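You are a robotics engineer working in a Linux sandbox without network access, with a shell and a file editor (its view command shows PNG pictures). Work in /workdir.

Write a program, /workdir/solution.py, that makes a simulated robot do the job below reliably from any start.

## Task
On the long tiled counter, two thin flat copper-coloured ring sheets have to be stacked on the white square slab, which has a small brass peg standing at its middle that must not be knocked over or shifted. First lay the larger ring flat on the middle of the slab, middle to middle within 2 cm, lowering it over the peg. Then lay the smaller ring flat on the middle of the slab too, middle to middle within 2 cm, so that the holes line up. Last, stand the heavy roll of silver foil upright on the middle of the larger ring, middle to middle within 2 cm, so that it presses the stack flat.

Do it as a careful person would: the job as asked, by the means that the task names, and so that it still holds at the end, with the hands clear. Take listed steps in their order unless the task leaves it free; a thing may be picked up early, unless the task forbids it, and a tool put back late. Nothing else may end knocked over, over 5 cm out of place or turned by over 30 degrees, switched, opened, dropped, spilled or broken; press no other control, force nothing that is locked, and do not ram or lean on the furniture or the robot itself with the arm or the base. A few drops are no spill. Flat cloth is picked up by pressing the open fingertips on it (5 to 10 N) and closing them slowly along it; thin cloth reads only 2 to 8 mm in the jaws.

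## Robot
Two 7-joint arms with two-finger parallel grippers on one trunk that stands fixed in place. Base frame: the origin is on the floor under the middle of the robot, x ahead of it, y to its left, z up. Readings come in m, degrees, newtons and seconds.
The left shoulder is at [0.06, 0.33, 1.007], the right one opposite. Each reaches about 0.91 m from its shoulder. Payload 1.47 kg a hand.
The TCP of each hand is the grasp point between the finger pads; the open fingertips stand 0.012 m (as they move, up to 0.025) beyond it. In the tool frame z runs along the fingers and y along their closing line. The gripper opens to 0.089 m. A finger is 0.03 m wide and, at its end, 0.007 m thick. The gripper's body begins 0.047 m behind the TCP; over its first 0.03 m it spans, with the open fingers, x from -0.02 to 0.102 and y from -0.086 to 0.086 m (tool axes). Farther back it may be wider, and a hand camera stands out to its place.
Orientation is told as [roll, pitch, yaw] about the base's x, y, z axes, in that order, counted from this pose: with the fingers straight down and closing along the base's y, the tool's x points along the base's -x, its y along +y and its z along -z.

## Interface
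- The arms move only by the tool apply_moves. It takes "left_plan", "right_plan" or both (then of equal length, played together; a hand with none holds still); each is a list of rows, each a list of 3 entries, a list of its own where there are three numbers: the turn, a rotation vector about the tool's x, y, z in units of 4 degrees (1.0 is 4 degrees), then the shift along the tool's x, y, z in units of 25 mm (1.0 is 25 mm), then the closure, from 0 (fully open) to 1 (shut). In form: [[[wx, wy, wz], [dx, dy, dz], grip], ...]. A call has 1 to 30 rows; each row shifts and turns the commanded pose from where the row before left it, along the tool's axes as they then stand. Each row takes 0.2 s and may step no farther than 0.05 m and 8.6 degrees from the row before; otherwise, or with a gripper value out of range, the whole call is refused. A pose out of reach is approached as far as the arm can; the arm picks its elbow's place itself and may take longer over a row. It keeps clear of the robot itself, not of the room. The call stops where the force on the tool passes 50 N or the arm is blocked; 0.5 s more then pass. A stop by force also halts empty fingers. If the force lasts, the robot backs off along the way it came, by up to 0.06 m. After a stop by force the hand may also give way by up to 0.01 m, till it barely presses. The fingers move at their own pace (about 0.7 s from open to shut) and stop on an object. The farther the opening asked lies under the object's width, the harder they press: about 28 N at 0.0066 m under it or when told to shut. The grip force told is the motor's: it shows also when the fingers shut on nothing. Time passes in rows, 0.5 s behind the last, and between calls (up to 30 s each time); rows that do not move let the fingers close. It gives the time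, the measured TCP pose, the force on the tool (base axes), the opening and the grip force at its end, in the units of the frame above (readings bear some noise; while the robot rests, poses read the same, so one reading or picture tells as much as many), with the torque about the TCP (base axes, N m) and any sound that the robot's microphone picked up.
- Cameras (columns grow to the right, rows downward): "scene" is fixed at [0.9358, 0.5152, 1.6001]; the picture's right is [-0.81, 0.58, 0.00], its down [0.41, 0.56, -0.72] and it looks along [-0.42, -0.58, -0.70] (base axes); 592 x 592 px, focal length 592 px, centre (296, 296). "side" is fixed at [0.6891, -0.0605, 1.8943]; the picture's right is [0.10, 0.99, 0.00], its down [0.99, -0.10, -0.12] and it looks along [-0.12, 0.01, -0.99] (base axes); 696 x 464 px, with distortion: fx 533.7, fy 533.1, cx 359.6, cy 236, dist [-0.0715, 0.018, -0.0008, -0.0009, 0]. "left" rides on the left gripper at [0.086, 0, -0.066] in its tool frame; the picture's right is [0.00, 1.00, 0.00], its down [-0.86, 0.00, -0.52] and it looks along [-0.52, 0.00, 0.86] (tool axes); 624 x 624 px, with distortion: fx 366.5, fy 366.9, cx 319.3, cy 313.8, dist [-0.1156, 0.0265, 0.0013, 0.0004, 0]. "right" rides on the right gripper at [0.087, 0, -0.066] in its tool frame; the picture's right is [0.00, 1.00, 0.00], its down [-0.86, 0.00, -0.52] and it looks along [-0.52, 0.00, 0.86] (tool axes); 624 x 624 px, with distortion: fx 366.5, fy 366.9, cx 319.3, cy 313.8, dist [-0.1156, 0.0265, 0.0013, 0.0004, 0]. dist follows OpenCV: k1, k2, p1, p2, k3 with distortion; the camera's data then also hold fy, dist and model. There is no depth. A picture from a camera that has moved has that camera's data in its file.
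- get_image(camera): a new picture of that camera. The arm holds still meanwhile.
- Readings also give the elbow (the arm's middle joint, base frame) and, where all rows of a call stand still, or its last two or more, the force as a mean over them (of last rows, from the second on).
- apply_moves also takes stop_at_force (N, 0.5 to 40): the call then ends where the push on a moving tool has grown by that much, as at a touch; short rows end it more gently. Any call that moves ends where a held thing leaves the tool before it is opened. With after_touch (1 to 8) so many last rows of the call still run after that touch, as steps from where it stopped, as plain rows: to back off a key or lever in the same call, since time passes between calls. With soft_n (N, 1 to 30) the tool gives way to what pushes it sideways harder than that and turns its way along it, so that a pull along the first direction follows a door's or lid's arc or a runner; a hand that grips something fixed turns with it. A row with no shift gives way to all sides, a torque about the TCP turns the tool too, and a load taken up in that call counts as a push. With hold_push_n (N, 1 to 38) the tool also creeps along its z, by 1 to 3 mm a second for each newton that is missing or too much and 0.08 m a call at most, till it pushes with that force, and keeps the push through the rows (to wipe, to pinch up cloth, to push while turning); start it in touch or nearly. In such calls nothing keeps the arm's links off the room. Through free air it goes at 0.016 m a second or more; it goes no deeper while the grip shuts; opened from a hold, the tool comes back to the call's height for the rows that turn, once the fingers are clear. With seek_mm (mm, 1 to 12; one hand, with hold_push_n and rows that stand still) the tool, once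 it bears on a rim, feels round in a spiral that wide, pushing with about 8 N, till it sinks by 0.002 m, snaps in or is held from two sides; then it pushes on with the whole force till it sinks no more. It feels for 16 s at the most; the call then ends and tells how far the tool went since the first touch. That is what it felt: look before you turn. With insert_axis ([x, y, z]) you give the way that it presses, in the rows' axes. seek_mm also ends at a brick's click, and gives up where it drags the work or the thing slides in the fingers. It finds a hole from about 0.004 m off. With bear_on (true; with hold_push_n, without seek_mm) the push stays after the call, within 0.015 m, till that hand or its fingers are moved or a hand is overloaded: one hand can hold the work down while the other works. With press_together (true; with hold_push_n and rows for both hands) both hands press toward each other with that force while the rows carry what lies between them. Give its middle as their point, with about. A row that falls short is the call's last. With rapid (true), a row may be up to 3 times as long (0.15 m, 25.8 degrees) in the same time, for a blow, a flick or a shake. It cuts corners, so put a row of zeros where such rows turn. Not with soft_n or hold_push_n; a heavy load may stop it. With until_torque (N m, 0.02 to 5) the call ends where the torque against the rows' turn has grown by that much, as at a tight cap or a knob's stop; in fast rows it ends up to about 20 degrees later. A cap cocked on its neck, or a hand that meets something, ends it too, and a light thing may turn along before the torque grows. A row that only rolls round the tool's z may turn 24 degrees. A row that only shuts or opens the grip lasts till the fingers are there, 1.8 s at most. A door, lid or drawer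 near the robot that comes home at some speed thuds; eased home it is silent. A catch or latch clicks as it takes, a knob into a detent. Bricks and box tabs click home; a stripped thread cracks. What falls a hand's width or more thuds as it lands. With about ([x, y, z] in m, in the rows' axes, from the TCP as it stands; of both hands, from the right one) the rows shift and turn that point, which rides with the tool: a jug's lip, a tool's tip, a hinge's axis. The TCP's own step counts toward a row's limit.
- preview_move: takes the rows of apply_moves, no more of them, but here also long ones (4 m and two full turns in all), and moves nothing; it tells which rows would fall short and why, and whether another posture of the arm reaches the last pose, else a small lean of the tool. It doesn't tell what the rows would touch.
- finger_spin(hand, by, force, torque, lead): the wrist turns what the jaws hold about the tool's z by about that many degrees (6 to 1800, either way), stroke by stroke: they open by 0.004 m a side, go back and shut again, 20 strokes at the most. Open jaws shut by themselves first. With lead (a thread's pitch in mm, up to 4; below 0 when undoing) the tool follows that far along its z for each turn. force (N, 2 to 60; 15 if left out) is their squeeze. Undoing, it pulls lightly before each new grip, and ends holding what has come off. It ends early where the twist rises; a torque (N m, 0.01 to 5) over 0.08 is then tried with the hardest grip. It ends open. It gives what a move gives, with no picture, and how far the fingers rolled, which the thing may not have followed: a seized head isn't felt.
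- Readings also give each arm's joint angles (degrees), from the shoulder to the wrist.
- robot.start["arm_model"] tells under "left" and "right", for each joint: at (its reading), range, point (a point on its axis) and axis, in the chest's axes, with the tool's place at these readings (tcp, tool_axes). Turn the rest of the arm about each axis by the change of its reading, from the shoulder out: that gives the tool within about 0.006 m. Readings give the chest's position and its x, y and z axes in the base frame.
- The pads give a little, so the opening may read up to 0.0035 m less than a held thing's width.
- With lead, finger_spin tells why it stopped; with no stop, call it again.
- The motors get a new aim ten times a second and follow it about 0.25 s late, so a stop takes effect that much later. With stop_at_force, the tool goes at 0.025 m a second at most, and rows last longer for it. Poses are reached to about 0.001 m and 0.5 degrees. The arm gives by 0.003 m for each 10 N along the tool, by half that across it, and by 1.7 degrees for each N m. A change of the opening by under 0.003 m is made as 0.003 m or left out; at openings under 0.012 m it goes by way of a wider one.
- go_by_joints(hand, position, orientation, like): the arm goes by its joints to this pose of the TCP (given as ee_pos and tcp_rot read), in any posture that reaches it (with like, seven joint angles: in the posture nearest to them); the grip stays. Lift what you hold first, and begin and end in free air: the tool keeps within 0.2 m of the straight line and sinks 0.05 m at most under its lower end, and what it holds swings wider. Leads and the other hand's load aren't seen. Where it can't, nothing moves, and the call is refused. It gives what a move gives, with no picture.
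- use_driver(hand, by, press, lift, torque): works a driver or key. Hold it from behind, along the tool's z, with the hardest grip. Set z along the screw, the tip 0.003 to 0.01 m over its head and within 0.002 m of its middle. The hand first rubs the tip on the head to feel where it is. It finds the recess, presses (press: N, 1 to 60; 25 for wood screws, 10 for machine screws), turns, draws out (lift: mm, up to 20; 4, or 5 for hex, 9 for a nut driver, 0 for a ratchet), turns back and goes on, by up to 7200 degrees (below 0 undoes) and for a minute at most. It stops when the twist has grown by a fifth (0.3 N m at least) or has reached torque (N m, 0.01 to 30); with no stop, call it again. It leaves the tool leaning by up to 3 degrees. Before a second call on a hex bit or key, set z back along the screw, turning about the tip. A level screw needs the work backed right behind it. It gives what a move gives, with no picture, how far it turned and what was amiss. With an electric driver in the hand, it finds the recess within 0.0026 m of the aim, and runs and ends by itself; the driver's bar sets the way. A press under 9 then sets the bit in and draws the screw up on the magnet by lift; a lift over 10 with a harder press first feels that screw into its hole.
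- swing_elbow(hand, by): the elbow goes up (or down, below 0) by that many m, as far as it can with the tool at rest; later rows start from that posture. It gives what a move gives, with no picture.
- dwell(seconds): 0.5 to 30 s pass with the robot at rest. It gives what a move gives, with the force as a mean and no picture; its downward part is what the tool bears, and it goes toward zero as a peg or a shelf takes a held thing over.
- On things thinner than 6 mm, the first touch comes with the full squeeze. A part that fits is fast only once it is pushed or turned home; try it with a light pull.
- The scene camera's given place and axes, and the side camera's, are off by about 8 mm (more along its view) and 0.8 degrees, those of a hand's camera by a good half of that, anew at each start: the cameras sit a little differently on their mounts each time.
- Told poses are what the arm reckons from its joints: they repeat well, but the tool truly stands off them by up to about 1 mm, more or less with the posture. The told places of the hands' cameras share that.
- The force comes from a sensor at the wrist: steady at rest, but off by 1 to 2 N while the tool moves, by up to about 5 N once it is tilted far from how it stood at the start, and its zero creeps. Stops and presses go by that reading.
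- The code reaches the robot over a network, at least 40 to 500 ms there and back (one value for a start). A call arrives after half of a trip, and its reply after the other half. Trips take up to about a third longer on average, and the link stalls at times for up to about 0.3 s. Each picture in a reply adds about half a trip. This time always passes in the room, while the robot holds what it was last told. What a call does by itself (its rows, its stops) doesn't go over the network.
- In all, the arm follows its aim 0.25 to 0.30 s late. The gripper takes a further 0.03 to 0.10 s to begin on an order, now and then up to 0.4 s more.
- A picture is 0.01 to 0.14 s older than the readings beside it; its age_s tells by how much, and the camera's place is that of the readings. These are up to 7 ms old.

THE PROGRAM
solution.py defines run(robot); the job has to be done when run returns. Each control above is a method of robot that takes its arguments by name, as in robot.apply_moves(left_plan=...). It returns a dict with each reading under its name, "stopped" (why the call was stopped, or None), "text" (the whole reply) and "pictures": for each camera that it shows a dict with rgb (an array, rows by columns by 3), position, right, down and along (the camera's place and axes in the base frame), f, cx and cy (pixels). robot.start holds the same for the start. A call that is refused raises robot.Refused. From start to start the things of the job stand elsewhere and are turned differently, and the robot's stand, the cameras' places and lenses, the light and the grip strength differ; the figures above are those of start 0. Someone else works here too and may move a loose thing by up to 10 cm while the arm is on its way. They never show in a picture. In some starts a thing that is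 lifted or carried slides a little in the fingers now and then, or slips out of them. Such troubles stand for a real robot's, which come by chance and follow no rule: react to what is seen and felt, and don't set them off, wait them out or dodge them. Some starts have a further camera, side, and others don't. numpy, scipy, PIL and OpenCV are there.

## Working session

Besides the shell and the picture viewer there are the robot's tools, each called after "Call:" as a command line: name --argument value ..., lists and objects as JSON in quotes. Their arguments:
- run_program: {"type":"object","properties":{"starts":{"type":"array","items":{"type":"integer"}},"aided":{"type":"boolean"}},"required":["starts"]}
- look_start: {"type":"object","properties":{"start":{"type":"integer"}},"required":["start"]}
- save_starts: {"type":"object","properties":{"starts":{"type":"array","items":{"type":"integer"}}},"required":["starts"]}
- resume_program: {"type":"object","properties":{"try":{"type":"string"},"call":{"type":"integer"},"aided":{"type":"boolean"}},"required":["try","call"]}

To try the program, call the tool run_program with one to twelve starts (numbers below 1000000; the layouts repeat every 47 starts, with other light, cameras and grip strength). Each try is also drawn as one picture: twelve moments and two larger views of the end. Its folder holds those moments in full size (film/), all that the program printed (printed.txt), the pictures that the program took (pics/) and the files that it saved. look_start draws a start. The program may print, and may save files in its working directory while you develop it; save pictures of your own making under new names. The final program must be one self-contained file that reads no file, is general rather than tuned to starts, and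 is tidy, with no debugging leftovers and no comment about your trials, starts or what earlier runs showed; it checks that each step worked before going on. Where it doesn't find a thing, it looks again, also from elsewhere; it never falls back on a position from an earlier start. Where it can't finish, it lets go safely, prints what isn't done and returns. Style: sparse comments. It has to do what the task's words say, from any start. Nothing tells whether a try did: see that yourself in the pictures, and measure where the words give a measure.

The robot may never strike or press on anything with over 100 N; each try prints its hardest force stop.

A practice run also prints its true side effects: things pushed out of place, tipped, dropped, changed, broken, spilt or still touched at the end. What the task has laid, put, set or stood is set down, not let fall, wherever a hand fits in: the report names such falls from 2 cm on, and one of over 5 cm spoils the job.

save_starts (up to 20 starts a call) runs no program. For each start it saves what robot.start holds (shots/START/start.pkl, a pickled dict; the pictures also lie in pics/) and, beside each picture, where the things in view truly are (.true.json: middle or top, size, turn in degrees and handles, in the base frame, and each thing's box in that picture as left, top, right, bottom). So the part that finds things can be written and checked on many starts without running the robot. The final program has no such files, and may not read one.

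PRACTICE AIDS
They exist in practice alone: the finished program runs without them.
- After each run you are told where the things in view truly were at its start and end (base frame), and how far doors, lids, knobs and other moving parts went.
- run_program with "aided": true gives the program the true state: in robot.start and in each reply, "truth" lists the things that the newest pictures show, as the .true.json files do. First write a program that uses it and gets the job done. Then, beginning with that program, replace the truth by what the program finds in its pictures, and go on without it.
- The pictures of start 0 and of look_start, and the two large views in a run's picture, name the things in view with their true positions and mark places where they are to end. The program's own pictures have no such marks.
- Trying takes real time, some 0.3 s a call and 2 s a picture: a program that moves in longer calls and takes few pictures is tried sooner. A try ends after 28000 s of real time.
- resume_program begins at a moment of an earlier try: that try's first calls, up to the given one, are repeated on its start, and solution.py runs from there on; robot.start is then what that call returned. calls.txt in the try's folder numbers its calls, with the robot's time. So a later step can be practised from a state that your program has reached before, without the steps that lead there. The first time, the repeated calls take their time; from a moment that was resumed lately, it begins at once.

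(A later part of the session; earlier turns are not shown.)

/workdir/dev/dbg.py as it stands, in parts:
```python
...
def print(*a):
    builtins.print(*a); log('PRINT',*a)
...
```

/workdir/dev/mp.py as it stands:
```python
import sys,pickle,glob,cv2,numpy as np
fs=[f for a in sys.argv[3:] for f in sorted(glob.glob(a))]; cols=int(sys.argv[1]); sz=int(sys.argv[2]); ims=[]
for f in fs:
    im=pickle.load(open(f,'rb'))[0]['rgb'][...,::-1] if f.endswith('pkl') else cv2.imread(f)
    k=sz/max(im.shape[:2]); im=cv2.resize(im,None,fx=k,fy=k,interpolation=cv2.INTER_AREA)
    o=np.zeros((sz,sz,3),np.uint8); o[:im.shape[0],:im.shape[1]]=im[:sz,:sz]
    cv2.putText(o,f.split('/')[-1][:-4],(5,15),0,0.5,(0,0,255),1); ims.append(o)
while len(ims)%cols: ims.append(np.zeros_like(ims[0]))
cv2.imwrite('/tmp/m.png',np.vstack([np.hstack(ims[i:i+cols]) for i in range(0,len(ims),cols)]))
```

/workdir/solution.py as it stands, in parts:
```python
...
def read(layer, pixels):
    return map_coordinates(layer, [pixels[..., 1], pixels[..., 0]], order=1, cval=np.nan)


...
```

```bash
cd /workdir; ls runs/068_start216/pics | grep png | tail -8; f=$(ls runs/068_start216/pics/*.png | tail -6); python3 dev/mp.py 3 420 $f; cmp solution.py dev/solution_v065.py && echo same
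```

```text
120_right.png
133_left.png
138_left.png
147_left.png
149_left.png
151_left.png
155_left.png
165_left.png
same
```

View /tmp/m.png

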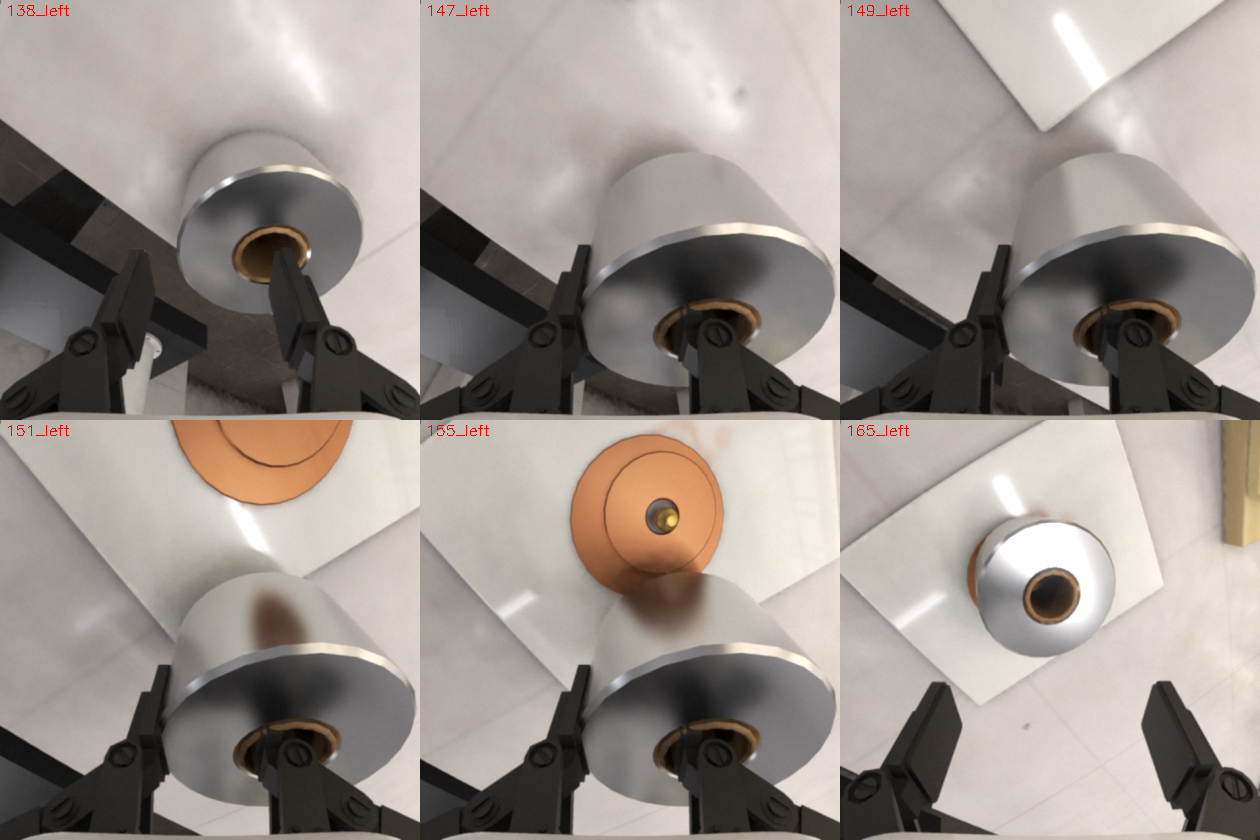

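View /workdir/runs/068_start216/film.png

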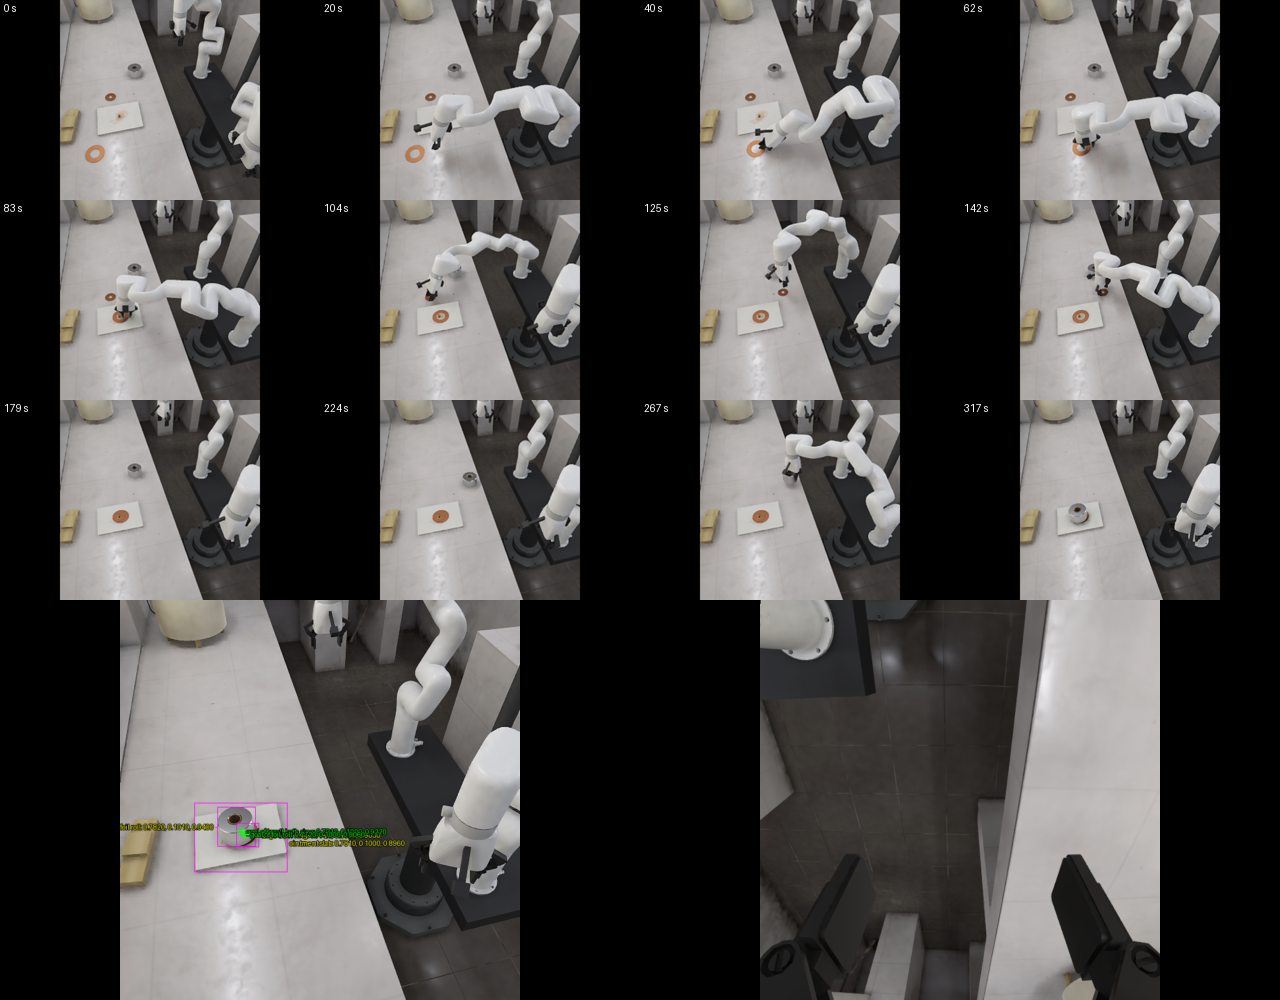

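```bash
cd /workdir; D=$(ls -d runs/06[5-8]_start*); echo "tries $(echo $D | wc -w)"; for k in "slipped" "slipped|sagged" "did not get hold" "has been moved" "peg has been" "Not stacked|Stopped" "are stacked"; do echo "$k: $(for d in $D; do grep -lE "$k" $d/printed.txt; done | wc -l)"; done; grep -n "#" solution.py; grep -nE "^(import|from)" solution.py; python3 -c "import ast;ast.parse(open('solution.py').read());print('ok')"; cmp solution.py dev/solution_v065.py && echo same
```

```text
tries 48
slipped: 17
slipped|sagged: 18
did not get hold: 2
has been moved: 14
peg has been: 0
Not stacked|Stopped: 0
are stacked: 48
26:# A part's place: the middle of its top face and that face's normal.
82:# ---------------------------------------------------------------- seeing
101:        self.brass = (green - blue) / (green + blue + 0.05)  # without red, which is the first to burn out
359:# ---------------------------------------------------------------- moving
540:# ---------------------------------------------------------------- planning
542:# How a part lies in the hand: the opening, and its top's middle and normal in the tool frame.
797:        top_only = self.bare & np.pad(self.bare, ((4, 0), (0, 0)))[:-4]  # the front face looks like the top
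933:# ---------------------------------------------------------------- the job
951:    # ------------------------------------------------------------ finding
1141:    # ------------------------------------------------------------ getting about
1180:    # ------------------------------------------------------------ handling
2:from collections import namedtuple
3:from contextlib import suppress
4:from copy import copy
5:from itertools import cycle, islice
7:import cv2
8:import numpy as np
9:from scipy.ndimage import distance_transform_edt, gaussian_filter1d, map_coordinates
10:from scipy.optimize import least_squares
11:from scipy.spatial.transform import Rotation
ok
same
```

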